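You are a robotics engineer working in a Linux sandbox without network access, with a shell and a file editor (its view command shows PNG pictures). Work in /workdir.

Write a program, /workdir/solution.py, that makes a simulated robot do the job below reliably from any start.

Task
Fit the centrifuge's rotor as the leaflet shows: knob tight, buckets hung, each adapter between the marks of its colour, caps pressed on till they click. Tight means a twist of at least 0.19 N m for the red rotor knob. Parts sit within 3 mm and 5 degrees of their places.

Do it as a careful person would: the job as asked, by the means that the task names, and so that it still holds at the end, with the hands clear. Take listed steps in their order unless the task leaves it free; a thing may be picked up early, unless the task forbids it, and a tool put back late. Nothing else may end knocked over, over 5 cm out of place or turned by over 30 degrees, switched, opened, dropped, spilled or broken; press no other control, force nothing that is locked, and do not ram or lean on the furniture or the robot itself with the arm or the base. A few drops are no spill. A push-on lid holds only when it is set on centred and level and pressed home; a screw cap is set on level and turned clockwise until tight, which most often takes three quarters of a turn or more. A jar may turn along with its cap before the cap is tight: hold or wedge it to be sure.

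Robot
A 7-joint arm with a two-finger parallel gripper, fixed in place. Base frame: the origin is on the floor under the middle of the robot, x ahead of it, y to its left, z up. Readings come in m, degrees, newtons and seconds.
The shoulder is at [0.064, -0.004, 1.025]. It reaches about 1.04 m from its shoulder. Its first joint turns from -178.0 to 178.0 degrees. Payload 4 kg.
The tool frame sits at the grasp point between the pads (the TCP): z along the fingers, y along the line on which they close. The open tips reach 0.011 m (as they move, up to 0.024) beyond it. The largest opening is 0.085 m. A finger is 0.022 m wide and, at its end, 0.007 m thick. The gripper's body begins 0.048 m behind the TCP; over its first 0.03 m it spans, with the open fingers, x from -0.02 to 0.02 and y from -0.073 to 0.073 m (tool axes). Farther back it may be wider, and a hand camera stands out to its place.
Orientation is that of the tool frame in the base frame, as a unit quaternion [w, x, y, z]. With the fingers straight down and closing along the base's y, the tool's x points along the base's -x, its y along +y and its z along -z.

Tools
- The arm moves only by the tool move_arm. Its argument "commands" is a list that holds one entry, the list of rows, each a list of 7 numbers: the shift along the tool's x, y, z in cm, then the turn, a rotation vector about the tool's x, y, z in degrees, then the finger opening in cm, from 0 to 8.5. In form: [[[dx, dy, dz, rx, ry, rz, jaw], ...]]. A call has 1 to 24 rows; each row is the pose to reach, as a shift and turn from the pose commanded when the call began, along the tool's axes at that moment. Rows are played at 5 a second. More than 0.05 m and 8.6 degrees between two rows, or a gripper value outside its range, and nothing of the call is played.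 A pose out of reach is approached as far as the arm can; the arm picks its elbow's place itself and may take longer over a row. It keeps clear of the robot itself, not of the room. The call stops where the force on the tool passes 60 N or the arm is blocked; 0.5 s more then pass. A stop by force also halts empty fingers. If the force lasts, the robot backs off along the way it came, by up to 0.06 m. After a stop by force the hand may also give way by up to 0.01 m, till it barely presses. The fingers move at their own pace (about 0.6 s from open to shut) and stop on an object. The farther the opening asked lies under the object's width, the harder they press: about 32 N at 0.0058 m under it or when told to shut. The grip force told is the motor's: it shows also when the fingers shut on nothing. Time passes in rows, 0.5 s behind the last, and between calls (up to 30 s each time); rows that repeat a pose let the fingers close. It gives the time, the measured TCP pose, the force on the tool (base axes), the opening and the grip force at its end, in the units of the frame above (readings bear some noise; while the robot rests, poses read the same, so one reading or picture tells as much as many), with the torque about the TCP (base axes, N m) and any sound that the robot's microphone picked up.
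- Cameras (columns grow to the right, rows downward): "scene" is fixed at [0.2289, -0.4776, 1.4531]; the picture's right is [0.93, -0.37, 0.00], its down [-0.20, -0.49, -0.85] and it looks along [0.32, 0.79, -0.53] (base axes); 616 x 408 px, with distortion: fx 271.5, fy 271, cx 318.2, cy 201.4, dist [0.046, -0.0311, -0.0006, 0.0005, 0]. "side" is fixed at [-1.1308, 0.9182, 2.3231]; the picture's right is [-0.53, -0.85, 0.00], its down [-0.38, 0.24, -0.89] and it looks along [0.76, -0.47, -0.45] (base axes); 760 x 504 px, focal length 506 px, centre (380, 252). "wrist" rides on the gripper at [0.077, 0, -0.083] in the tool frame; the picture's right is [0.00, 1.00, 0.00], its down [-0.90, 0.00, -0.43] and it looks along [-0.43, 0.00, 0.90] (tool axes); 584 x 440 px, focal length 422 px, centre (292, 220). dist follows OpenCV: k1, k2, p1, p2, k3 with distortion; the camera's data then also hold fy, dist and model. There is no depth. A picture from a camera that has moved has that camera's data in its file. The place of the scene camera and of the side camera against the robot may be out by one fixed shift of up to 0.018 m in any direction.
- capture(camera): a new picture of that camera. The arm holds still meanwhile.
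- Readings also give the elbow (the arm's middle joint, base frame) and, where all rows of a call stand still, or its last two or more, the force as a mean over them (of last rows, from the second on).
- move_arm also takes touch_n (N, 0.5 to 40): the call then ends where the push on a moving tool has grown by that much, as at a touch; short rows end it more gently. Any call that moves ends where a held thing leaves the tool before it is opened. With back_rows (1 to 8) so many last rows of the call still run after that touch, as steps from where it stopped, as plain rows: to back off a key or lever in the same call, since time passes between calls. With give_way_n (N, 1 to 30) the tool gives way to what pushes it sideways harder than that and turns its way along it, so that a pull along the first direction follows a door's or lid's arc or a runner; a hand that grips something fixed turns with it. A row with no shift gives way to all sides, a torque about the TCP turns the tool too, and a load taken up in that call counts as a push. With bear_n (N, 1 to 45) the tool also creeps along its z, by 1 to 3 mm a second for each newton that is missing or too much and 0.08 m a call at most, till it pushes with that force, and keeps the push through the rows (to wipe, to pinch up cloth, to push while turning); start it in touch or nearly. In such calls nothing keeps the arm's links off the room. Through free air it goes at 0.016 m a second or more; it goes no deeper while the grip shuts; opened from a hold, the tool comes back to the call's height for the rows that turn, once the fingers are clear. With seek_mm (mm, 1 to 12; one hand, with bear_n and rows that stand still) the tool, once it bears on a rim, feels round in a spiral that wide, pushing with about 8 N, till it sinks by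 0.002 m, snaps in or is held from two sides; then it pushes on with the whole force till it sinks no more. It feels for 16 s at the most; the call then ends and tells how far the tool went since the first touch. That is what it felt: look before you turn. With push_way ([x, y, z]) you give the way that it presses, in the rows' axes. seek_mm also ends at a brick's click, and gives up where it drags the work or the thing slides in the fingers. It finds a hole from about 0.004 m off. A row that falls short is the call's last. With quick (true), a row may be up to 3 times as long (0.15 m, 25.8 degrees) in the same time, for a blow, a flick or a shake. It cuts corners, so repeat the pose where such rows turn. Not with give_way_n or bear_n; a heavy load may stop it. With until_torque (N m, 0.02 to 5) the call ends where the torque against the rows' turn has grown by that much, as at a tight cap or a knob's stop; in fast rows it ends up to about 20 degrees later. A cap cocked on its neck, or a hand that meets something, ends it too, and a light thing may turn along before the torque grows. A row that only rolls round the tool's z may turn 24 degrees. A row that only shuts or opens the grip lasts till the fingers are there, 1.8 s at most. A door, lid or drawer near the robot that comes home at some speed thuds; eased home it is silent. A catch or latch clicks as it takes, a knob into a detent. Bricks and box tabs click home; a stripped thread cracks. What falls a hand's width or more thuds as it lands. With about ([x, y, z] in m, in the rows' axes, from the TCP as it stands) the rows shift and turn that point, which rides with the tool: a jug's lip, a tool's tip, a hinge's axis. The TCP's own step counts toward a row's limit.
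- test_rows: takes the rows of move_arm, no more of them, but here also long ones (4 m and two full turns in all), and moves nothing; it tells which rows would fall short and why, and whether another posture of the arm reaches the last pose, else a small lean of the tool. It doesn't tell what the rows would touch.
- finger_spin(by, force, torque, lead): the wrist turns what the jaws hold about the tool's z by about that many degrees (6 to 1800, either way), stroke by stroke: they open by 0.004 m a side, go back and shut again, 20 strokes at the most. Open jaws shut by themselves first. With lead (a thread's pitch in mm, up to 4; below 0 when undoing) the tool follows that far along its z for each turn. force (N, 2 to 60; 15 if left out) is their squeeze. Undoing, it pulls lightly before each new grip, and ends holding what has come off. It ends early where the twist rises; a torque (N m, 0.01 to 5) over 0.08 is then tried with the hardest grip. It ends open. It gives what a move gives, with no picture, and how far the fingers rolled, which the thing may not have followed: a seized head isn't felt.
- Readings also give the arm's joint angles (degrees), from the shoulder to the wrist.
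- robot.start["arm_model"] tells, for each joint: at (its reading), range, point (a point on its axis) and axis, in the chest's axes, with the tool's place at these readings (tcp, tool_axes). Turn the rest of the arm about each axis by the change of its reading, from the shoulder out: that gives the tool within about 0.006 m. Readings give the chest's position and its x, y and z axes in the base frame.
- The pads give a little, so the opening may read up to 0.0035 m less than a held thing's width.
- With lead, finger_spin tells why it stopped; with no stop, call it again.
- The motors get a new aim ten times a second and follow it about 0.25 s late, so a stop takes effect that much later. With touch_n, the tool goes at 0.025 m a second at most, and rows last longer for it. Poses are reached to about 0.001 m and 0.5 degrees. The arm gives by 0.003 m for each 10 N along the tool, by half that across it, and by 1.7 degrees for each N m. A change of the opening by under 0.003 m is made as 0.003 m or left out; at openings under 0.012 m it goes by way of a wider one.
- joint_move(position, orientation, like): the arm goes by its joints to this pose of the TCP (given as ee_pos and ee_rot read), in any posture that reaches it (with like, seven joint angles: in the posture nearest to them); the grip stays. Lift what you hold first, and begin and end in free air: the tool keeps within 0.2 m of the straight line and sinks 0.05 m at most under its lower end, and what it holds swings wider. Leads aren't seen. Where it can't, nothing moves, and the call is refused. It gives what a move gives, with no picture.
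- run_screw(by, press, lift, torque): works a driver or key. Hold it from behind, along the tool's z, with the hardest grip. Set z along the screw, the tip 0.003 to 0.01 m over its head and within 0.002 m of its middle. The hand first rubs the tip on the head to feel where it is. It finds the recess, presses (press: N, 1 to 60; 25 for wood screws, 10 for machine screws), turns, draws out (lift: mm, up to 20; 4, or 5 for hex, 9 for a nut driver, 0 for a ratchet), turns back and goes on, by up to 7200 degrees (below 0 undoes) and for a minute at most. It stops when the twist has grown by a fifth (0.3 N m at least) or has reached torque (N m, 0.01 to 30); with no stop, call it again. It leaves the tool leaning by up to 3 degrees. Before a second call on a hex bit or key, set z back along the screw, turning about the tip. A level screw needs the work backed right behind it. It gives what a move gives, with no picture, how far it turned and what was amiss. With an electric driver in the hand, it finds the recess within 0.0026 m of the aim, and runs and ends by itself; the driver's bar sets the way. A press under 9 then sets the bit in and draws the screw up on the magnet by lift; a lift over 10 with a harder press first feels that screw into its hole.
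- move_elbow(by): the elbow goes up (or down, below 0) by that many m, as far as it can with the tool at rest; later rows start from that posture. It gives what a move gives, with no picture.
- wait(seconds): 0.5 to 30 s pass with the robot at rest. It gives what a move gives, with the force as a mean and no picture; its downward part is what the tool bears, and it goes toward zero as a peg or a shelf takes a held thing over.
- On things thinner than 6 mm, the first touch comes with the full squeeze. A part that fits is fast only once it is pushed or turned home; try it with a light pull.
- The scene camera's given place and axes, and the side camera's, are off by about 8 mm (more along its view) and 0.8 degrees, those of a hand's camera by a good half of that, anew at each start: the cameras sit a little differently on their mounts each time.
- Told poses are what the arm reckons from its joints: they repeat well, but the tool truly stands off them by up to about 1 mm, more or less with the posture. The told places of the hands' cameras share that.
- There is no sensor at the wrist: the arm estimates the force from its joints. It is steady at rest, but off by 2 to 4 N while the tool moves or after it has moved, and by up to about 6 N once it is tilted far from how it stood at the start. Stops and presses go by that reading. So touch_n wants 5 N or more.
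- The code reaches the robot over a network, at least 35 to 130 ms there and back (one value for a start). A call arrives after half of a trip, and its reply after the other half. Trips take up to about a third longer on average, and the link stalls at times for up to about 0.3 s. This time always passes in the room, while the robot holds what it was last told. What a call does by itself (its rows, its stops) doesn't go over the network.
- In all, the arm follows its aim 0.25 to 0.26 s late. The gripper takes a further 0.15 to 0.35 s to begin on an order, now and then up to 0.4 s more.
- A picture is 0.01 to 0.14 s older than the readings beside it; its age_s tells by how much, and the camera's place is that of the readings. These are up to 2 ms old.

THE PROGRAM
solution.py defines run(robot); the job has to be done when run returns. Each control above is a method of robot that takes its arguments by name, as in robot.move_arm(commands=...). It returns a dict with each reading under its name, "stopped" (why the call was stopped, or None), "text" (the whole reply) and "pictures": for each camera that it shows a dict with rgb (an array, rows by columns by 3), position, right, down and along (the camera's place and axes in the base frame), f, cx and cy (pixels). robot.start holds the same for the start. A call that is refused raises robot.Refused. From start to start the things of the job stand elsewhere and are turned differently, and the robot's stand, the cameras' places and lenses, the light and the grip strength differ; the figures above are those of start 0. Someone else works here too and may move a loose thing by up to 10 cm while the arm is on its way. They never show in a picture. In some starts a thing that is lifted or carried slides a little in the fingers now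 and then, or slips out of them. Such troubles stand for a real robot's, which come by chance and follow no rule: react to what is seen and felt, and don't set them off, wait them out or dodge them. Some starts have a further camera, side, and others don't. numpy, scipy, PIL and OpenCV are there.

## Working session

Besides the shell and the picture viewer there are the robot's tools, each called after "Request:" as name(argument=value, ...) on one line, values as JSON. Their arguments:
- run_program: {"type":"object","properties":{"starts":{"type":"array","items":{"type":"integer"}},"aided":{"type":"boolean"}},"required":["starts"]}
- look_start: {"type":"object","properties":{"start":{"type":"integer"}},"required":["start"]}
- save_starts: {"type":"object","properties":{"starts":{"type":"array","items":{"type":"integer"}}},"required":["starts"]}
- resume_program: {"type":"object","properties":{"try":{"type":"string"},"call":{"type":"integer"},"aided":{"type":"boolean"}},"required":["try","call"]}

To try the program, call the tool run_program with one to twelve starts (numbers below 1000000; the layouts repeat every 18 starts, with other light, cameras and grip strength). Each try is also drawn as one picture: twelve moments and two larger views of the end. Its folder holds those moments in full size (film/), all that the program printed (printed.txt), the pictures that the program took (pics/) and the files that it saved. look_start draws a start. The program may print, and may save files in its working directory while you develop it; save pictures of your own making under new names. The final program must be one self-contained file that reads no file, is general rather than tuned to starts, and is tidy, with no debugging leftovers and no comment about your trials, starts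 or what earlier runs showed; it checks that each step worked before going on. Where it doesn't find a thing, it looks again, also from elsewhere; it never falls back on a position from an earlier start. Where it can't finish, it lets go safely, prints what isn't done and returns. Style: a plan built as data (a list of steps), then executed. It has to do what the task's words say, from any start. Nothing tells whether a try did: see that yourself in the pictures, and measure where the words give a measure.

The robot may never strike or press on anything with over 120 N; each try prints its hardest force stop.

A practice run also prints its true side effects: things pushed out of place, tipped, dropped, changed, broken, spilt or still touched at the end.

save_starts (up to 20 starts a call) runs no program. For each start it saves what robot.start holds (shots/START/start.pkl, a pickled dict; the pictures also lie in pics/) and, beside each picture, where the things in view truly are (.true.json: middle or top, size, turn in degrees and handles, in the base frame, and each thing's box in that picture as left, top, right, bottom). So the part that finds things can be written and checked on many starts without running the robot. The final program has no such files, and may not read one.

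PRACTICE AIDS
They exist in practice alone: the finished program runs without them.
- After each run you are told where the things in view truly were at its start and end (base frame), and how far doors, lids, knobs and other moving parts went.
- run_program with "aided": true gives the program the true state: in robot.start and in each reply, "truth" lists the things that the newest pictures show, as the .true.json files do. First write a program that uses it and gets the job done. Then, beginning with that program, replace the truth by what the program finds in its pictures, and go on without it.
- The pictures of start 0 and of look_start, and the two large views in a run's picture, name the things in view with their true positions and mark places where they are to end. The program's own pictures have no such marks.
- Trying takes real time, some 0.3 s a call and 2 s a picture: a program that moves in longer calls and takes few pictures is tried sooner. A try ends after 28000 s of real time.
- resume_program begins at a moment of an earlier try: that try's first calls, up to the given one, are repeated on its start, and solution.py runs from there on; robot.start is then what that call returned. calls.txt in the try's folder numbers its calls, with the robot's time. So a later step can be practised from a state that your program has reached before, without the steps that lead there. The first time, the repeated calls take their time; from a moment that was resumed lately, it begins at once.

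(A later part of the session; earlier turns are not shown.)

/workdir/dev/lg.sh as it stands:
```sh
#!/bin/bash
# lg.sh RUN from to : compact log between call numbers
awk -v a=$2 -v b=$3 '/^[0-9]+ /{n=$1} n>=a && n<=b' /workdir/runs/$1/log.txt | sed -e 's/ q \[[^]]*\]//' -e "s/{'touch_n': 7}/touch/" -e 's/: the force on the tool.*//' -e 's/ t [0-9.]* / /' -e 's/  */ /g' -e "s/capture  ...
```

```bash
cd /workdir && cat > dev/one.sh <<'E'
#!/bin/bash
awk '/^[0-9]+ /{n=$1} /PRINT|  examined|REFUSED|Error/{print n, $0}' /workdir/runs/$1/log.txt | grep -v "rotor is fitted\|resists" | sed 's/PRINT //; s/ between the .* marks//; s/  */ /g' | cut -c1-${2:-100}
E
chmod +x dev/one.sh; for s in 1 4 7; do echo == $s; dev/one.sh 030_start$s | sed 's/set the knob on the stud: //' | tr '\n' ';'; echo; done; dev/lg.sh 030_start1 112 170 | grep "held\|grasp\|PRINT\|examined\|STEP" | cut -c1-150
```

```text
== 1
41 set the rotor on the spindle: DROP;49 examined 1.0 0;89 DROP;96 examined 1.0 180;110 the knob has shifted in the fingers;250 things have moved around the knob;259 examined 0.93 90;324 things have moved around the knob;333 examined 0.91 90;357 Not done: set the knob on the stud; tighten the knob; hang bucket 1; hang bucket 2; hang bucket ;
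== 4
17 17 REFUSED joint_move it found no way there; nothing moved {'position': [0.13861188343237227, 0.5;55 things have moved around the knob;64 examined 0.97 0;80 DROP;89 examined 0.98 180;105 the knob has shifted in the fingers;344 Not done: set the knob on the stud; tighten the knob; hang bucket 1; hang bucket 2; hang bucket ;
== 7
41 set the rotor on the spindle: DROP;49 examined 1.0 0;89 DROP;96 examined 0.98 180;128 the knob does not show properly in the fingers;183 there is no free way to a pose;183 there is no free way to a pose;183 there is no free way to a pose;183 there is no free way to a pose;183 there is no free way to a pose;183 there is no free way to a pose;183 there is no free way to a pose;183 there is no free way to a pose;183 there is no free way to a pose;183 take the hand clear: there is no free way to a pose;183 take the hand clear: there is no free way to a pose;183 take the hand clear: there is no free way to a pose;183 Not done: set the knob on the stud; tighten the knob; hang bucket 1; hang bucket 2; hang bucket ;
 held knob in cf [ -64.8 238.9 171. -134.5 119.5 -0.6] in hand [ 3.2 0.3 21.5] [35.6 -0.1]
 held knob in cf [ -65.9 240.8 29.6 135.1 -118.9 0.3] in hand [ 3.6 0.2 21. ] [35.4 -0. ]
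 held knob in cf [ -65.2 240.8 20.8 134.9 -118.7 1.6] in hand [ 3.9 0.3 20.6] [34.7 0. ]
STEP set the knob on the stud
 grasp knob [-65. 241. 10.] None
 grasp knob [-65. 241. 10.] merit 5.9 lean 40 twist 79 open 0.048 away [0. 0. 0.17]
 held knob in cf [ -3.4 216.8 191.9 134.3 -119.2 0.8] in hand [ 3.5 0.2 21.1] [36.4 -0. ]
 held knob in cf [ -65.8 240.5 171.6 134.7 -119. 0.3] in hand [ 3.5 0.2 21. ] [36.1 -0.1]
 held knob in cf [ -65.2 240.6 29.6 -134.8 119.2 -0. ] in hand [ 3.7 0.2 20.9] [35.9 -0.1]
 held knob in cf [ -65.2 241.5 20.6 134.7 -119. 1.1] in hand [ 4. 0.2 20.4] [35.3 0. ]
STEP set the knob on the stud
 grasp knob [-65. 241. 10.] None
 grasp knob [-65. 241. 10.] merit 5.9 lean 40 twist 79 open 0.048 away [0. 0. 0.17]
 held knob in cf [ -3. 217.1 192.4 134.6 -118.7 1.5] in hand [ 3.3 0.1 21.6] [35.9 -0.1]
 held knob in cf [ -65.2 240.3 172. 134.8 -119.1 0.1] in hand [ 3.3 0.1 21.5] [35.9 -0.1]
 held knob in cf [ -65.3 241.4 30. -135. 119. -0.2] in hand [ 3.8 0.2 20.8] [35.9 0. ]
 held knob in cf [ -64.7 240.6 20.3 -134.7 118.8 0.9] in hand [ 3.8 0.1 21.4] [36.5 0. ]
STEP set the knob on the stud
 grasp knob [-65. 241. 10.] None
 grasp knob [-65. 241. 10.] merit 5.9 lean 40 twist 79 open 0.048 away [0. 0. 0.17]
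```

```bash
cd /workdir && wc -l src/*.py && cat src/80_job.py
```

```text
   15 src/00_head.py
  102 src/10_geometry.py
   37 src/20_hand.py
  171 src/25_arm.py
  228 src/30_vision.py
  110 src/40_centrifuge.py
  286 src/50_parts.py
   67 src/60_scene.py
  243 src/70_planner.py
  518 src/80_job.py
   58 src/90_plan.py
 1835 total
# ---------------------------------------------------------------- the work

# Where the camera hovers to see the bench, in the centrifuge's frame.
LOOKOUTS = ((0, 0.3), (0, -0.3), (0.12, 0.28), (0.1, -0.26), (-0.15, 0.25), (-0.15, -0.25),
            (-0.04, 0.5), (-0.06, -0.45), (-0.17, 0), (0.25, -0.33))
LEAST_TORQUE, SPIN_TORQUE, FIRM_TORQUE, THREAD_PITCH = 0.19, 0.3, 0.55, 1.25
HARDEST_PRESS = 54
PRESS_SLANT = 0.12          # under load the arm gives outwards by this share of what it gives upwards
TOLERANCE = 0.003
MOST_SEARCHES = 6


def looking_at(target, yaw, span, slant=0):
    """The tool pose from which the camera looks down at a point, its picture's top towards `yaw`."""
    camera = pose_of(target) @ turn("z", yaw - 90) @ turn("x", 180 - slant) @ shift(z=-span)
    return camera @ inv(CAMERA_ON_TOOL)


class Job:
    def __init__(self, robot, kinds):
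        self.robot, self.arm, self.kinematics = robot, Arm(robot), Kinematics(robot.start)
        self.bracket, self.mount = inv(self.arm.pose) @ told_pose(robot.start["pictures"]["wrist"]), np.eye(4)
        self.kinds = kinds
        self.scene = self.planner = None
        self.held = None            # the part in the fingers, with its pose in the tool frame
        self.way_out = None         # where the tool can go back to in a straight line
        self.clicked = set()
        self.in_doubt = False       # whether the bench has to be looked over again

    # ---- moving and looking

    def look(self):
        picture = self.robot.capture(camera="wrist")["pictures"]["wrist"]
        return View(picture, self.arm.opening, self.bracket, self.mount)

    def travel(self, tool):
        """Go through free air to a pose, around whatever is known to be in the way."""
        joints, self.way_out = self.kinematics.posture(tool), None
        if joints is None:
            raise NoWay("a pose is out of reach")
        stops = [joints]
        if self.planner:
            points = hand_skin(round(self.arm.opening, 3))
            if self.arm.holding:
                points = np.vstack([points, self.held.skin])
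            stops = self.planner.route(self.arm.joints, joints, points)
        if not (stops and all(self.arm.swing(self.kinematics.forward(stop)[0], stop) for stop in stops[:-1])
                and self.arm.swing(tool, joints)):
            if self.planner:
                self.planner.refused.append(tool)
            raise NoWay("there is no free way to a pose")
        self.way_out = tool

    def look_from(self, tools):
        """Pictures from those of the poses that the arm gets to."""
        for tool in tools:
            if self.planner.reaches(tool) and self.planner.room([tool], hand_skin(FULL_OPENING))[0] > ROOMY:
                with suppress(NoWay):
                    self.travel(tool)
                    self.arm.open(FULL_OPENING)
                    yield self.look()

    def above(self, ahead, left, span, yaw=0, slant=0):
        """The tool pose for looking at a point of the bench that is given in the centrifuge's frame."""
        centrifuge = self.scene.centrifuge
        return looking_at(carry(centrifuge, (ahead, left, 0)), heading(centrifuge[:3, 0]) + yaw, span, slant)

    def lookout(self, ahead, left):
        """The steepest pose within reach for looking over the bench around a point."""
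        tools = [self.above(ahead, left, 0.5, yaw, slant) for slant in (0, -12, -25) for yaw in (0, 60, -60, 100)]
        return next(filter(self.planner.reaches, tools), tools[0])

    def locate(self):
        """Find the centrifuge and, from several views of it, how the camera truly sits on the hand."""
        self.arm.open(FULL_OPENING)
        for bearing in (30, 0, 60, -30, -60):
            with suppress(NoWay):
                self.travel(looking_at(self.kinematics.shoulder + 0.5 * turn("z", bearing)[:3, 0], bearing, 1.32))
            first = self.look()
            centrifuge = find_centrifuge([first])
            if centrifuge is not None:
                break
        else:
            raise Setback("the centrifuge was not found")
        self.scene = Scene(centrifuge, self.kinds)
        self.planner = Planner(self.kinematics, self.scene)
        views = [first, *self.look_from([
            self.above(*LOOKOUTS[1], 0.5), self.above(-0.01, 0, 0.42, -80), self.above(0, 0.06, 0.33, -90, 25),
            self.above(-0.01, 0, 0.42), self.above(0, -0.06, 0.33, 90, 25), self.above(-0.01, 0, 0.42, 80),
            self.above(*LOOKOUTS[0], 0.5)])]
        for offset in (np.zeros(3), *circle(0.015, 0, 4)[0]):
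            mount, pose = fit_mount(views, spindle_outline, centrifuge @ shift(*offset))
            if len(views) > 5 and all(agreement([view], spindle_outline, pose) > 0.38 for view in views):
                self.mount, self.scene.centrifuge, self.scene.bench = mount, pose, pose[2, 3]
                return True
        self.scene = self.planner = None
        raise Setback("the views of the spindle do not agree")

    def survey(self):
        """Find the leaflet, which the arm has to keep off, and the parts."""
        scene = self.scene
        tools = [self.above(0.22, 0.35, 0.58, yaw, slant) for yaw in (20, 40, 60) for slant in (-20, -30)]
        for view in self.look_from(tools):
            scene.leaflet = find_leaflet(view, scene.centrifuge)
            if scene.leaflet is not None:
                break
        self.look_around(closely=False)
        for part in scene.loose:
            part.sure = tilt(part.pose) < 20
        places = [part.pose[:3, 3] for part in scene.loose if part.sure]
        scene.clear_spots = [(a + b) / 2 for a, b in combinations_with_replacement(places, 2)]
        self.in_doubt = len(places) < len(scene.loose)
        return bool(places)

    def look_around(self, closely=True):
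        """Look over the bench, the near side first, from more and more places until every part is accounted for."""
        scene = self.scene
        side = np.sign(within(scene.centrifuge, self.arm.aim[:3, 3])[1])
        spots = sorted(LOOKOUTS, key=lambda spot: LOOKOUTS.index(spot) - 3 * (spot[1] * side > 0))
        for view in self.look_from(self.lookout(*spot) for spot in spots):
            scene.notice(view)
            for part in [part for part in scene.loose if closely and not part.sure]:
                self.examine(part)
            if not scene.missing():
                scene.vain_searches = 0
                return
        scene.phantoms = []
        scene.vain_searches += 1

    def examine(self, part):
        """Settle from two sides whether a part is truly there, and how it lies."""
        scene, kind, bearing = self.scene, part.kind, self.kinematics.bearing(part.middle)
        along = heading(part.pose[:3, 2] + 0.01 * part.pose[:3, 0])
        spot = pose_of(np.r_[part.middle[:2], part.skin[:, 2].min()]) @ turn("z", along)
        poses = [spot @ turn("z", yaw) @ resting(kind, stance)
                 for yaw, stance in ((0, "upright"), (0, "inverted"), (0, "lying"), (180, "lying"))]
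        end_on = bearing + wrapped(along - bearing, 180)
        yaws = [end_on, end_on + 180, end_on + 40, end_on - 40, bearing, bearing + 70, bearing - 70]
        tools = [looking_at(part.middle, yaw, span, slant)
                 for span in (0.3, 0.42) for slant in (38, 20, -20, 0, -35) for yaw in yaws]
        tools = (tool for tool in tools
                 if in_sight(part.skin, (tool @ CAMERA_ON_TOOL)[:3, 3], lambda at: scene.gap(at, part)).mean() > 0.7)
        views = [scene.sight(view, part) for view in islice(self.look_from(tools), 2)]
        part.sure = True
        if views:
            fits = [settle(views, kind, settle(views, kind, pose)[0]) for pose in poses]
            LOG("   examine", kind, [(round(f[1], 2), round(evidence(views, outline_of(kind), f[0]))) for f in fits])
            if max(share for _, share in fits) < LEAST_AGREEMENT[kind] + 0.15:
                fits += propped_fits(views, part)
            part.pose, share = max(fits, key=lambda fit: evidence(views, outline_of(kind), fit[0]))
            LOG("   examined", round(share, 2), round(tilt(part.pose)))
            if share < LEAST_AGREEMENT[kind] - 0.05:
                scene.loose.remove(part)
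                scene.phantoms.append(spot[:3, 3])

    def look_at_held(self):
        """Measure how the held part sits in the fingers; gives its pose in the base frame."""
        view, kind = self.scene.sight(self.look()), self.held.kind
        pads = view.tool @ shift(z=tip_reach(self.arm.opening) - PAD_DEPTH)
        expected = inv(pads) @ view.tool @ self.held.pose
        can_turn = kind == "rotor" or (kind == "bucket" and expected[2, 2] > -0.5)
        outline, spread = outline_of(kind), leeway((4, 1, 4), (1, 4, 4 * can_turn))
        fits = []
        for lean, slide in product((0, -10, 10, -22, 22, -35, 35, -50, 50), (0, 0.006, -0.004, 0.012)):
            guess = pads @ shift(z=slide) @ turn("y", lean) @ expected
            for reaches in ((4, 3, 2, 1.5), (12, 8, 5, 3, 2, 1.5)):
                pose, share = fit_pose([view], outline, guess, spread, pads, reaches)
                moved = pose @ inv(expected)
                surprise = 0.6 * angle(moved, pads) + 1500 * distance(moved, pads)
                fits.append((evidence([view], outline, pose) - surprise, share, pose))
            _, share, pose = max(fits, key=lambda fit: fit[0])
            if share > 0.8 - 0.004 * abs(lean):
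                break
        LOG("   share", round(share, 2))
        if share < LEAST_AGREEMENT[kind] - 0.1:
            raise Setback(f"the {kind} does not show properly in the fingers")
        self.held.pose = inv(view.tool) @ pose
        return pose

    def look_at_pins(self, guess):
        """Measure how far the held bucket has turned about its own axis; where no turn shows, try the guess."""
        view = self.scene.sight(self.look())
        pose = view.tool @ self.held.pose
        turned, contrast = pin_direction([view], pose)
        LOG("   pins", vec(inv(pose) @ turned), contrast)
        shows = contrast > 0.55 and 2 < angle(turned, pose) < 28
        self.held.pose = inv(view.tool) @ (turned if shows else pose @ turn("z", guess))

    def inspect(self):
        """Measure the fitted parts from two places; gives those in view that are not where they belong."""
        fitted, amiss = self.scene.fitted, {}
        tools = [self.above(0, 0, span) @ shift(y=side) for span in (0.34, 0.38, 0.42) for side in (0.045, -0.045)]
        views = list(islice(self.look_from(tools), 2))
        if not views:
            raise NoWay("the camera cannot get over the rotor")
        for (kind, seat), part in fitted.items():
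            if kind != "cap" and ("cap", seat) in fitted:
                continue
            sights, outline = [self.scene.sight(view, part) for view in views], outline_of(kind)
            spread = leeway(8, (0, 0, 3 * (kind == "rotor")))
            guesses = [raised(part.pose, rise) for rise in (0, 0.008, -0.008)]
            pose, share = max((fit_pose(sights, outline, guess, spread) for guess in guesses),
                              key=lambda fit: fit[1] - 15 * distance(fit[0], part.pose))
            rise = pose[2, 3] - part.pose[2, 3]
            LOG("   inspect", (kind, seat), round(share, 2), vec(inv(self.scene.centrifuge) @ pose))
            if share > 0.35 and abs(rise) < TOLERANCE and distance(pose, part.pose) < 2 * TOLERANCE:
                part.pose = raised(pose, -rise)
            else:
                amiss[kind, seat] = Part(kind, pose, sure=share > LEAST_AGREEMENT[kind])
        return amiss

    # ---- taking and putting

    def come_down(self, grasp):
        """Bring the fingers down to a part, watching that it and its neighbours stay where they were."""
        arm, part = self.arm, grasp.part
        offset = grasp.tool[:3, 3] - part.middle

        def watch():
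            self.scene.notice(self.look())
            grasp.tool = pose_of(part.middle + offset, grasp.tool[:3, :3])
            if part not in self.scene.loose or self.planner.room([grasp.tool], hand_skin(grasp.opening), part)[0] < 0:
                raise Setback(f"things have moved around the {part.kind}")

        self.travel(grasp.top)
        arm.open(grasp.opening)
        watch()
        arm.line(grasp.lifted(0.04))
        watch()
        if not arm.feel(grasp.tool):
            raise Setback(f"the fingers met something on the way to the {part.kind}")
        watch()
        if distance(arm.aim, grasp.tool) > 0.002:
            arm.feel(grasp.tool)

    def take(self, grasp):
        """Grip a part and lift it."""
        arm, part = self.arm, grasp.part
        self.come_down(grasp)
        arm.shut()
        if abs(arm.opening + 0.001 - grip_width(part.kind)) > 0.004:
            arm.open(grasp.opening)
            raise Setback(f"the fingers did not close on the {part.kind}")
        self.scene.loose.remove(part)
        self.held, arm.holding = Part(part.kind, inv(grasp.tool) @ part.pose), True
        height, slide = self.planner.inward(grasp)
        for corner in (grasp.lifted(height), slide @ grasp.lifted(height), slide @ grasp.top):
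            if not arm.line(corner):
                raise Setback(f"the {part.kind} does not come away freely")
        self.look_at_held()

    def put(self, goal):
        """Carry the held part over a place and lower it by feel until a picture shows it down; gives it as seen."""
        arm, held = self.arm, self.held
        self.travel(raised(goal.pose, self.planner.hover(goal.pose)) @ inv(held.pose))
        entry, arm.heard = raised(goal.pose, goal.way_in + 0.005), ""
        self.look_at_held()
        for guess in (5, -10, 15, -20, 10):
            if not self.planner.best_goal(held.kind, held.pose, [goal], least=0):
                raise Setback(f"the {held.kind} has shifted in the fingers")
            arm.line(entry @ inv(held.pose), 0.08)
            if norm((self.look_at_held() - entry)[:2, 3]) > 0.001:
                arm.line(entry @ inv(held.pose))
            arm.feel(raised(goal.pose, -0.006) @ inv(held.pose), 0.009 + goal.slack)
            miss = np.zeros(3) if "snap" in arm.heard else (self.look_at_held() - goal.pose)[:3, 3]
            if -TOLERANCE < miss[2] < goal.slack + TOLERANCE:
                return Part(held.kind, shift(*miss[:2]) @ goal.pose)
            if held.kind == "bucket":
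                self.look_at_pins(guess)
            arm.line(raised(arm.aim, 0.004))
        raise Setback(f"the {held.kind} does not go down into its place")

    def square_rotor(self):
        """With a hung bucket still in the fingers, ease the rotor to the middle of the play that its key leaves."""
        arm, scene = self.arm, self.scene
        rotor, idle = scene.fitted["rotor", None], arm.force
        for _ in range(6):
            pose, share = fit_pose([scene.sight(self.look(), rotor)], outline_of("rotor"), rotor.pose,
                                   leeway(0, (0, 0, 3)), reaches=(12, 8, 5, 3, 2))
            LOG("   square", round(share, 2), vec(inv(scene.centrifuge) @ pose))
            if share < 0.2:
                return
            motion = pose @ inv(rotor.pose)
            for part in scene.fitted.values():
                part.pose = motion @ part.pose
            skew = wrapped(heading(pose[:3, 0]) - heading(scene.centrifuge[:3, 0]), 90)
            if abs(skew) < 0.6 or norm((arm.force - idle)[:2]) > 12:
                return
            arm.line(pose @ turn("z", -np.clip(skew, -1.5, 1.5)) @ inv(pose) @ arm.aim, 0.005)

    def let_go(self):
        self.arm.open(grip_width(self.held.kind) + RELEASE)
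        self.arm.line(raised(self.arm.aim, 0.045))
        self.way_out = None

    def put_aside(self):
        """Put the held part on a roomy spot of the bench, upright if the grip allows it."""
        part = Part(self.held.kind, self.arm.aim @ self.held.pose)
        for stance in ("upright", "lying", "inverted"):
            goal = self.planner.best_goal(part.kind, self.held.pose, self.planner.bench_places(part, stance))
            if goal:
                self.scene.loose.append(self.put(goal))
                return self.let_go()
        raise Setback(f"there is no room to put the {part.kind} down")

    def move_aside(self, grasp):
        self.take(grasp)
        self.put_aside()

    def lay_down(self):
        """Lower the held part onto the bench by feel alone."""
        part = Part(self.held.kind, self.arm.aim @ self.held.pose)
        spot = self.planner.bench_places(part, "upright")[0].pose[:3, 3]
        tool = pose_of(spot) @ turn("z", self.kinematics.bearing(spot)) @ turn("x", 180)
        self.travel(raised(tool, 0.16))
        self.arm.feel(raised(tool, tip_reach(0)))
        self.let_go()

    def drag(self, touch, slide):
        """Draw a part along the bench under the shut fingers."""
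        arm = self.arm
        self.come_down(touch)
        arm.feel(raised(touch.tool, -0.006))
        pressing = raised(arm.aim, -0.002)
        arm.line(pressing, 0.02)
        self.way_out, self.in_doubt = slide @ touch.top, True
        arm.line(slide @ pressing, 0.03)
        arm.line(raised(arm.aim, 0.01), 0.03)
        touch.part.pose = slide @ touch.part.pose

    def swing_lid(self, degrees):
        """Take the lid by its handle and ease it to this angle."""
        arm, scene = self.arm, self.scene

        def on_handle(lid):
            bar = pose_of(carry(scene.centrifuge @ lid_pose(lid), HANDLE_BAR), scene.centrifuge[:3, :3])
            return bar @ turn("y", np.interp(lid, (LID_LOW, LID_OPEN), (160, 120))) @ turn("z", 90) @ shift(z=-0.01)

        self.travel(on_handle(scene.lid) @ shift(z=-0.06))
        arm.open(0.025)
        if not arm.feel(on_handle(scene.lid)):
            raise Setback("the fingers did not get round the lid's handle")
        arm.shut()
        for lid in np.linspace(scene.lid, degrees, 6)[1:]:
            if arm.opening < 0.006 or not arm.follow([on_handle(a) for a in np.linspace(scene.lid, lid + 1, 12)]):
                break
            scene.lid = lid
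        arm.open(0.025)
        self.way_out = arm.aim @ shift(z=-0.06)
        arm.line(self.way_out)
        if scene.lid != degrees:
            raise Setback("the lid did not follow the hand")

    def free_up(self, parts):
        """Bring one of these parts, none of which can go straight to its place, into a handier pose."""
        scene, planner = self.scene, self.planner
        for part in parts:
            if grasp := planner.regrip(part):
                return self.move_aside(grasp)
        for part in parts:
            near = [other for other in scene.loose if other is not part and other.gap(part.skin).min() < 0.07]
            if near and planner.supposing(loose=[other for other in scene.loose if other not in near]).regrip(part):
                for other in sorted(near, key=lambda other: other.gap(part.middle)):
                    if grasp := planner.regrip(other):
                        return self.move_aside(grasp)
        for part in parts:
            if np.ptp(part.skin[:, 2]) < 0.06 and (drag := planner.drag(part)):
                return self.drag(*drag)
        for part in parts:
            if grasp := planner.supposing(lid=LID_LOW).regrip(part):
                self.swing_lid(LID_LOW)
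                return self.move_aside(grasp)
        raise Setback("the part cannot be got at" if parts else "the part was not found")

    # ---- the steps

    def places_for(self, kind):
        """The free places in the centrifuge for a part of this kind, in every turn that leaves it alike."""
        centrifuge, fitted = self.scene.centrifuge, self.scene.fitted
        if kind == "rotor":
            goals = [Goal(centrifuge @ shift(z=SHOULDER) @ turn("z", 90), STUD_TOP - SHOULDER)]
        elif kind == "knob":
            goals = [Goal(centrifuge @ shift(z=STUD_TOP - 0.004), 0.004)]
        else:
            goals = []
            for seat, colour in enumerate(SEAT_COLOURS):
                notches = fitted["rotor", None].pose @ turn("z", 90 * seat) @ shift(NOTCH_RADIUS)
                near_lid = 100 * within(centrifuge, notches[:3, 3])[0]
                if (kind, seat) in fitted:
                    continue
                if kind == "bucket":
                    foot = NOTCH_FLOOR + PIN_RADIUS - PIN_HEIGHT
                    goals.append(Goal(raised(notches, foot), ARM_TOP - foot, 0.001, near_lid, seat))
                    continue
                mouth = pose_of(carry(fitted["bucket", seat].pose, UP * SHAPES["bucket"].height))
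                if kind == "cap":
                    goals.append(Goal(raised(mouth, -0.005), 0.019, 0.0, near_lid, seat))
                elif SHAPES[kind].colour == colour:
                    goals.append(Goal(raised(mouth, -0.072), 0.072, 0.002, near_lid, seat))
        yaws = range(0, 360, 180 if kind in ("rotor", "bucket") else 20)
        return [replace(goal, pose=goal.pose @ turn("z", yaw)) for goal in goals for yaw in yaws]

    def fit(self, kind):
        """Put one part of this kind in its place; false if one first had to be made handier."""
        scene, planner, goals = self.scene, self.planner, self.places_for(kind)
        parts = [part for part in scene.loose if part.kind == kind]
        if not parts and scene.vain_searches >= MOST_SEARCHES:
            scene.wanted[kind] -= 1
            raise Impasse(f"the {kind} is nowhere to be seen on the bench")
        grasps = [planner.transfer(part, goals) for part in parts if tilt(part.pose) < 20]
        if not any(grasps):
            self.free_up(parts)
            return False
        self.take(max(filter(None, grasps), key=lambda grasp: grasp.merit - 40 * scene.edgewards(grasp.part)))
        goal = planner.best_goal(kind, self.held.pose, goals) or planner.best_goal(kind, self.held.pose, goals, least=0)
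        if goal is None:
            raise Setback(f"the {kind} has shifted in the fingers")
        self.put(goal)
        key, snapped = (kind, goal.seat), "snap" in self.arm.heard
        scene.fitted[key] = Part(kind, goal.pose)
        if kind == "bucket":
            with suppress(Setback):
                self.square_rotor()
        self.let_go()
        if stray := self.inspect().get(key):
            del scene.fitted[key]
            scene.loose += [stray] * stray.sure
            raise Setback(f"the {kind} does not sit in its place")
        scene.wanted[kind] -= 1
        if kind == "cap" and snapped:
            self.clicked.add(goal.seat)
        return True

    def tighten(self):
        """Screw the knob down, then wring it with the hardest grip and feel how hard it resists."""
        arm, knob, centrifuge = self.arm, self.scene.fitted["knob", None], self.scene.centrifuge
        tool = raised(centrifuge, knob.pose[2, 3] - self.scene.bench) @ grip_on("knob", 180, 0)
        self.travel(raised(tool, 0.04))
        arm.open(grip_width("knob") + 0.016)
        arm.feel(tool)
        for _ in range(9):
            if arm.spin(360, SPIN_TORQUE, THREAD_PITCH):
                break
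        idle, twists = arm.twist, []
        arm.shut()
        for degrees in [1] * 4 + [2] * 14:
            arm.follow([arm.aim @ turn("z", degrees)] * 3)
            twists.append(arm.twist)
            if arm.twist - idle > FIRM_TORQUE:
                break
        arm.open(grip_width("knob") + 0.016)
        torque = np.mean(sorted(twists)[-2:]) - (idle + arm.twist) / 2
        LOG("   twist", idle, twists, arm.twist, torque)
        arm.line(raised(arm.aim, 0.05))
        knob.pose = centrifuge @ shift(z=SHOULDER + SHAPES["rotor"].height)
        if self.inspect() or torque < LEAST_TORQUE + 0.08:
            raise Setback("the knob is not tight")
        print(f"The knob resists with about {torque:.2f} N m.")
        return True

    def press(self, seat):
        """Press a cap down with the shut fingers until it clicks."""
        if seat in self.clicked:
            return True
        arm, fitted = self.arm, self.scene.fitted
        if ("cap", seat) not in fitted:
            raise Impasse("there is no cap on this bucket")
        top = carry(fitted["cap", seat].pose, UP * SHAPES["cap"].height)
        notches = fitted["rotor", None].pose @ turn("z", 90 * seat) @ shift(NOTCH_RADIUS)
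        spot = raised(notches, top[2] - notches[2, 3] + tip_reach(0))
        tools = [spot @ turn("z", yaw) @ turn("x", 180) for yaw in range(0, 360, 15)]
        rooms = self.planner.room([raised(tool, 0.004) for tool in tools], hand_skin(0.0))
        tool = max(zip(tools, rooms), key=lambda choice: self.planner.merit(*choice))[0]
        arm.shut()
        self.travel(raised(tool, 0.02))
        arm.heard, idle = "", arm.force
        arm.line(tool, 0.03)
        outward = turn("z", self.kinematics.bearing(top))[:3, 0]
        for depth in np.arange(0.005, 0.045, 0.002):
            steady = arm.line(shift(*(-UP - PRESS_SLANT * outward) * depth) @ tool, 0.01)
            if "snap" in arm.heard or not steady or (arm.force - idle)[2] > HARDEST_PRESS:
                break
        LOG("   press", seat, round(depth, 3), (arm.force - idle).round(1), vec(inv(tool) @ arm.pose))
        arm.line(tool, 0.03)
        arm.line(self.way_out)
        if "snap" not in arm.heard:
            self.inspect()
            raise Setback("the cap did not click")
        return True

    def check(self):
        """See that everything still sits in its place."""
        if amiss := self.inspect():
            raise Setback("out of place: " + ", ".join(kind for kind, _ in amiss))
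        return True

    def withdraw(self):
        """Take the hand up and away from the work."""
        if self.scene:
            self.travel(self.lookout(-0.1, 0))
        return True

    def regroup(self):
        """Get the hand clear and empty, the lid open and, if in doubt, a fresh view of the bench."""
        if self.way_out is not None and distance(self.arm.aim, self.way_out) > 0.001:
            self.arm.line(self.way_out)
        if self.arm.holding:
            with suppress(Setback):
                self.put_aside()
        if self.arm.holding:
            self.lay_down()
        if self.scene and self.scene.lid != LID_OPEN:
            self.swing_lid(LID_OPEN)
        if self.scene and self.in_doubt and +self.scene.wanted:
            self.look_around()
        self.in_doubt = False
```

```bash
cd /workdir && cat src/70_planner.py src/90_plan.py
```

```text
# ---------------------------------------------------------------- choosing grasps and routes

LINK_RADIUS = 0.048
PAD_DEPTH = 0.008           # from the finger tips back to where the pads meet a part's axis
RELEASE = 0.008             # how much the fingers open to let go
CARRY_HEIGHT = HOUSING_TOP + 0.022
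HANDY_REACH = 0.56
LONGEST_SWING = 140
LEANS = range(-40, 41, 10)
ALL_LEANS = (-2, 2, *range(-180, 180, 5))


@dataclass
class Grasp:
    part: Part
    tool: np.ndarray        # the tool's pose as it grips
    top: np.ndarray         # the pose from which it comes, and to which it lifts
    opening: float          # the opening on the way down
    merit: float

    def lifted(self, height):
        return between(self.tool, self.top, height / (self.top - self.tool)[2, 3])

    def way(self):
        return [between(self.tool, self.top, share) for share in np.linspace(0, 1, 13)]


@dataclass
class Goal:
    pose: np.ndarray        # where the part is to end
    way_in: float           # how far above that it starts to engage
    slack: float = 0.0      # how far above that it may be let go
    merit: float = 0.0
    seat: int = None


def can_grip(up):
    """Given the vertical in the tool's axes: do the fingers point down and close level, with the camera held up?"""
    return (up[..., 2] < -0.45) & (abs(up[..., 1]) < 0.1) & (up[..., 0] > -0.66)


def grip_width(kind):
    return 2 * (FLANGE_RADIUS if kind == "bucket" else SHAPES[kind].radius)


def grip_on(kind, yaw, lean):
    """The tool's pose in a part's frame when it grips across the part, leaning about the closing line."""
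    shape, slant = SHAPES[kind], np.radians(lean)
    height = shape.tips_at + 0.011 * abs(np.sin(slant)) + PAD_DEPTH * abs(np.cos(slant))
    if abs(lean) > 90 and kind != "bucket":
        height = shape.height - height
    return (turn("z", yaw) @ shift(z=height) @ turn("y", lean + 180)
            @ shift(z=PAD_DEPTH - tip_reach(grip_width(kind))))


def off_flats(part, tool):
    """By how many degrees a grip misses the flats of a bucket's flange, so that it may roll in the fingers."""
    closing = heading(tool[:3, 1] @ part.pose[:3, :3])
    return abs(closing % FLANGE_FLAT - FLANGE_FLAT / 2) if part.kind == "bucket" else 0.0


class Planner:
    def __init__(self, kinematics, scene):
        self.kinematics, self.scene = kinematics, scene
        self.refused = []

    def supposing(self, **changes):
        """A planner for the scene as it would be after these changes."""
        other = copy(self)
        other.scene = copy(self.scene)
        vars(other.scene).update(changes)
        return other

    def room(self, tools, points, ignore=None):
        """For each tool pose, the least room around points that ride with the tool."""
        tools = np.asarray(tools)
        return self.scene.gap(points @ tools[:, :3, :3].transpose(0, 2, 1) + tools[:, None, :3, 3], ignore).min(axis=1)

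    def reaches(self, tool):
        if any(distance(tool, other) < 0.03 and angle(tool, other) < 15 for other in self.refused):
            return False
        joints = self.kinematics.posture(tool)
        return joints is not None and self.scene.gap(self.kinematics.links(joints)).min() > LINK_RADIUS + ROOMY

    def twist(self, tool):
        """How far the hand is rolled from having its camera on the side away from the robot."""
        return abs(wrapped(heading(tool[:3, 1]) + 90 - self.kinematics.bearing(tool[:3, 3])))

    def merit(self, tool, room):
        return 1000 * min(room, ROOMY) - 0.12 * (180 - tilt(tool)) - (self.twist(tool) / 70) ** 2

    def hover(self, pose):
        """How far above this pose a part is carried."""
        return self.scene.bench + CARRY_HEIGHT - pose[2, 3]

    def approaches(self, part, tools, openings):
        """Those of the tool poses at a part to which the hand can come from above the housing, best first."""
        tools = [tool for tool in tools if self.kinematics.stretch(tool) < FULL_STRETCH]
        choices = [(self.merit(tool, room) - 4 * rank - 0.15 * off_flats(part, tool), tool, opening)
                   for rank, opening in enumerate(openings) if tools
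                   for tool, room in zip(tools, self.room(tools, hand_skin(opening), part)) if room > TIGHT]
        rise = max(0.04, self.scene.bench + CARRY_HEIGHT - part.skin[:, 2].min())
        for merit, tool, opening in sorted(choices, key=lambda choice: -choice[0]):
            for away in (UP, tool[:3, 2] / tool[2, 2]) if self.reaches(tool) else ():
                grasp = Grasp(part, tool, self.kinematics.eased(shift(*rise * away) @ tool), opening, merit)
                way = grasp.way()
                rooms = self.room(way, hand_skin(opening), part)
                if rooms.min() > min(rooms[0], ROOMY) - 0.001 and self.reaches(way[6]) and self.reaches(way[-1]):
                    yield grasp

    def grasps(self, part, goals, leans):
        """The grasps that can reach a part, lift it freely and hold it as one of the goals asks, best first."""
        ups = np.array([goal.pose[2, :3] for goal in goals])
        yaws = np.arange(0, 360, FLANGE_FLAT / 4 if part.kind == "bucket" else 10)
        grips = [grip_on(part.kind, yaw, lean) for yaw in yaws for lean in leans]
        tools = [part.pose @ grip for grip in grips
                 if can_grip((part.pose @ grip)[2, :3]) and can_grip(ups @ grip[:3, :3]).any()]
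        openings = [grip_width(part.kind) + spare for spare in (0.016, 0.008)]
        for grasp in self.approaches(part, tools, openings):
            if (part.gap(carry(grasp.tool, hand_skin(grasp.opening))).min() > 0.001
                    and self.room(grasp.way()[2:], within(grasp.tool, part.skin), part).min() > -0.001):
                yield grasp

    def best_goal(self, kind, in_hand, goals, ignore=None, least=TIGHT):
        """Of the places that would do for a held part, the handiest one that has room, or None."""
        to_tool, hand = inv(in_hand), hand_skin(grip_width(kind) + RELEASE)
        choices = [(goal, raised(goal.pose, goal.slack) @ to_tool) for goal in goals]
        choices = [(goal, tool) for goal, tool in choices if can_grip(tool[2, :3])]
        if not choices:
            return None
        rooms = self.room([tool for _, tool in choices], hand, ignore)
        merits = [self.merit(tool, room) + goal.merit for (goal, tool), room in zip(choices, rooms)]
        for index in np.argsort(merits)[::-1]:
            goal, tool = choices[index]
            way = [raised(tool, height) for height in np.linspace(0, self.hover(goal.pose), 5)]
            if (rooms[index] > least and self.reaches(way[0]) and self.reaches(way[-1])
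                    and self.room(way, hand, ignore).min() > least):
                return goal
        return None

    def bench_places(self, part, stance):
        """Poses in which a part can be put on a roomy spot of the bench near it, and be taken from its top again."""
        spots, rest = np.array(self.scene.clear_spots), resting(part.kind, stance)
        rooms = np.min([self.scene.gap(spots + height * UP, part) for height in (0.02, 0.2)], axis=0)
        merits = (200 * np.minimum(rooms, 0.1) - 12 * norm(spots - part.middle, axis=1)
                  - 50 * abs(within(self.scene.centrifuge, spots)[:, 0]))
        needed = 0.01 + norm(Part(part.kind, rest).skin[:, :2], axis=1).max()
        goals, hand = [], hand_skin(grip_width(part.kind) + 2 * RELEASE)
        for rank, spot in enumerate(peaks(np.where(rooms > needed, merits, np.nan), spots, -100, 0.04, 4)):
            for yaw in range(0, 360, 20):
                pose = pose_of(spot) @ turn("z", yaw) @ rest
                if stance != "lying":
                    goals.append(Goal(pose, 0.005, merit=-rank))
                    continue
                next_tool = pose @ grip_on(part.kind, 180, 55)
                handy = self.reaches(next_tool) and self.room([next_tool], hand, part)[0] > 2 * TIGHT
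                if handy or tilt(part.pose) > 135:
                    goals += [Goal(pose @ turn("z", roll), 0.005, merit=10 * handy - rank)
                              for roll in range(0, 360, 10)]
        return goals

    def regrip(self, part):
        """The best grasp for standing a part on a roomy spot, or else for laying it down there handily; or None."""
        for stance in ("upright", "lying") if tilt(part.pose) > 20 else ("upright",):
            if (goals := self.bench_places(part, stance)) and (grasp := self.transfer(part, goals, ALL_LEANS)):
                return grasp
        return None

    def transfer(self, part, goals, leans=LEANS):
        """The best grasp that can take a part to one of the goals, or None."""
        tried = []
        for grasp in self.grasps(part, goals, leans):
            if any(grasp.tool is tool for tool in tried):
                continue
            if self.best_goal(part.kind, inv(grasp.tool) @ part.pose, goals, part):
                return grasp
            tried.append(grasp.tool)
            if len(tried) > 30:
                break
        return None

    def inward(self, grasp):
        """The height and the shift by which a gripped part comes in from the bench's edge before it is lifted."""
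        ahead = self.scene.centrifuge[:3, 0]
        short = min(0.14, self.scene.edgewards(grasp.part))
        points = np.vstack([hand_skin(grip_width(grasp.part.kind)), within(grasp.tool, grasp.part.skin)])
        for length, height, swerve in product(np.arange(short, 0.035, -0.03), (0.012, 0.04), (0, 20, -20, 40, -40)):
            slide = shift(*length * turn("z", swerve)[:3, :3] @ ahead)
            corners = [grasp.lifted(height), slide @ grasp.lifted(height), slide @ grasp.top]
            way = [between(a, b, share) for a, b in zip(corners, corners[1:]) for share in np.linspace(0, 1, 10)]
            if self.room(way, points, grasp.part).min() > 0.005 and all(map(self.reaches, corners)):
                return height, slide
        return 0.006, np.eye(4)

    def drag(self, part):
        """How the shut fingers can come down on a low part, and the motion that draws it into the open; or None."""
        top, tools = np.r_[part.middle[:2], part.skin[:, 2].max()], []
        for side, lean, yaw in product(range(0, 360, 10), (0, 15, 30, 40, 50), range(0, 360, 15)):
            axes = (turn("z", side) @ turn("y", 180 + lean) @ turn("z", yaw))[:3, :3]
            corner = np.r_[-np.sign(axes[2, :2].round(3)) * (0.011, 0.007), tip_reach(0)]
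            tools.append(pose_of(top - axes @ corner, axes))
        touches, pulls = list(islice(self.approaches(part, tools, [0.0]), 30)), circle(0.05, 0, 24)[0]
        openness = self.room([shift(*pull) for pull in pulls], np.linspace(top, top + 0.4 * UP, 20), part)
        openness -= 0.25 * abs(norm((top + pulls - self.kinematics.shoulder)[:, :2], axis=1) - HANDY_REACH)
        skin = part.skin + 0.003 * UP
        pulls = [pull for pull in pulls[np.argsort(-openness)]
                 if self.room([shift(*share * pull) for share in (0.3, 0.6, 1)], skin, part).min() > 0]
        for pull, touch, swivel in product(pulls[:6], touches, (0, 12, -12)):
            slide = shift(*top + pull) @ turn("z", swivel) @ shift(*-top)
            drawn = [between(touch.tool, slide @ touch.tool, 0.5)] + [slide @ tool for tool in touch.way()]
            if (self.kinematics.stretch(drawn[1]) < EASY_STRETCH and all(map(self.reaches, drawn[1::6]))
                    and self.room(drawn, hand_skin(0.0), part).min() > 2 * TIGHT):
                return touch, slide
        return None

    def route(self, start, end, points):
        """Postures by which the arm gets from one posture to another with room for the points, or None."""
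        def room(joints):
            tool = self.kinematics.forward(joints)[0]
            return min(self.room([tool], points)[0], self.scene.gap(self.kinematics.links(joints)).min() - LINK_RADIUS)

        def free(a, b):
            return all(room(joints) > needed
                       for joints in np.linspace(a, b, int(abs((b - a) * [3, 3, 3, 3, 2, 2, 1]).max() / 4) + 3))

        def detours(joints):
            folded = np.r_[joints[0], 5, 0, 85, 0, 90, joints[6]]
            stops = [joints + share * (folded - joints) + swing * np.eye(7)[0]
                     for share, swing in product((0, 0.15, 0.3, 0.6, 1), (0, 8, -8))]
            return [stop for stop in stops if free(joints, stop)]

        needed = min(ROOMY, room(start), room(end)) - 0.002
        ways = [[start, end]]
        if not free(start, end):
            ways = [[start, *stops, end] for stops in product(detours(start), detours(end))]
        for way in sorted(ways, key=lambda way: norm(np.diff(way, axis=0), axis=1).sum()):
            if len(way) == 2 or free(way[1], way[2]):
                swings = [np.linspace(a, b, int(np.ceil(abs(b - a).max() / LONGEST_SWING)) + 1)[1:]
                          for a, b in zip(way, way[1:])]
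                return list(np.vstack(swings)) or [end]
        return None



# ---------------------------------------------------------------- the plan

@dataclass(frozen=True)
class Step:
    title: str
    action: callable        # a method of Job; it gives true once the step is seen to be done
    arguments: tuple = ()
    attempts: int = 3
    vital: bool = True      # whether the later steps build on it


def fitting(title, kind, vital=True):
    return Step(title, Job.fit, (kind,), attempts=14, vital=vital)


PLAN = [
    Step("find the centrifuge", Job.locate),
    Step("find the parts", Job.survey),
    fitting("set the rotor on the spindle", "rotor"),
    fitting("set the knob on the stud", "knob"),
    Step("tighten the knob", Job.tighten),
    *[fitting(f"hang bucket {number}", "bucket") for number in (1, 2, 3, 4)],
    *[fitting(f"put {colour} adapter {number} between the {colour} marks", f"{colour} adapter")
      for colour in ("blue", "yellow") for number in (1, 2)],
    *[fitting(f"set cap {number} on", "cap", vital=False) for number in (1, 2, 3, 4)],
    *[Step(f"press cap {seat + 1} till it clicks", Job.press, (seat,), vital=False) for seat in range(4)],
    Step("check that every part sits in its place", Job.check),
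]
LAST_STEP = Step("take the hand clear", Job.withdraw)


def carry_out(job, step):
    for _ in range(step.attempts):
        try:
            job.regroup()
            LOG("STEP", step.title)
            if step.action(job, *step.arguments):
                return True
        except Impasse as trouble:
            print(f"{step.title}: {trouble}")
            break
        except Exception as trouble:    # whatever it was, the next attempt begins with an empty hand and a fresh look
            print(f"{step.title}: {trouble}")
            job.in_doubt = True
    return False


def run(robot):
    job = Job(robot, [step.arguments[0] for step in PLAN if step.action is Job.fit])
    undone = []
    for step in PLAN:
        if any(earlier.vital for earlier in undone) or not carry_out(job, step):
            undone.append(step)
    job.in_doubt = False
    if not carry_out(job, LAST_STEP):
        undone.append(LAST_STEP)
    print("Not done: " + "; ".join(step.title for step in undone) if undone else "The rotor is fitted.")
```

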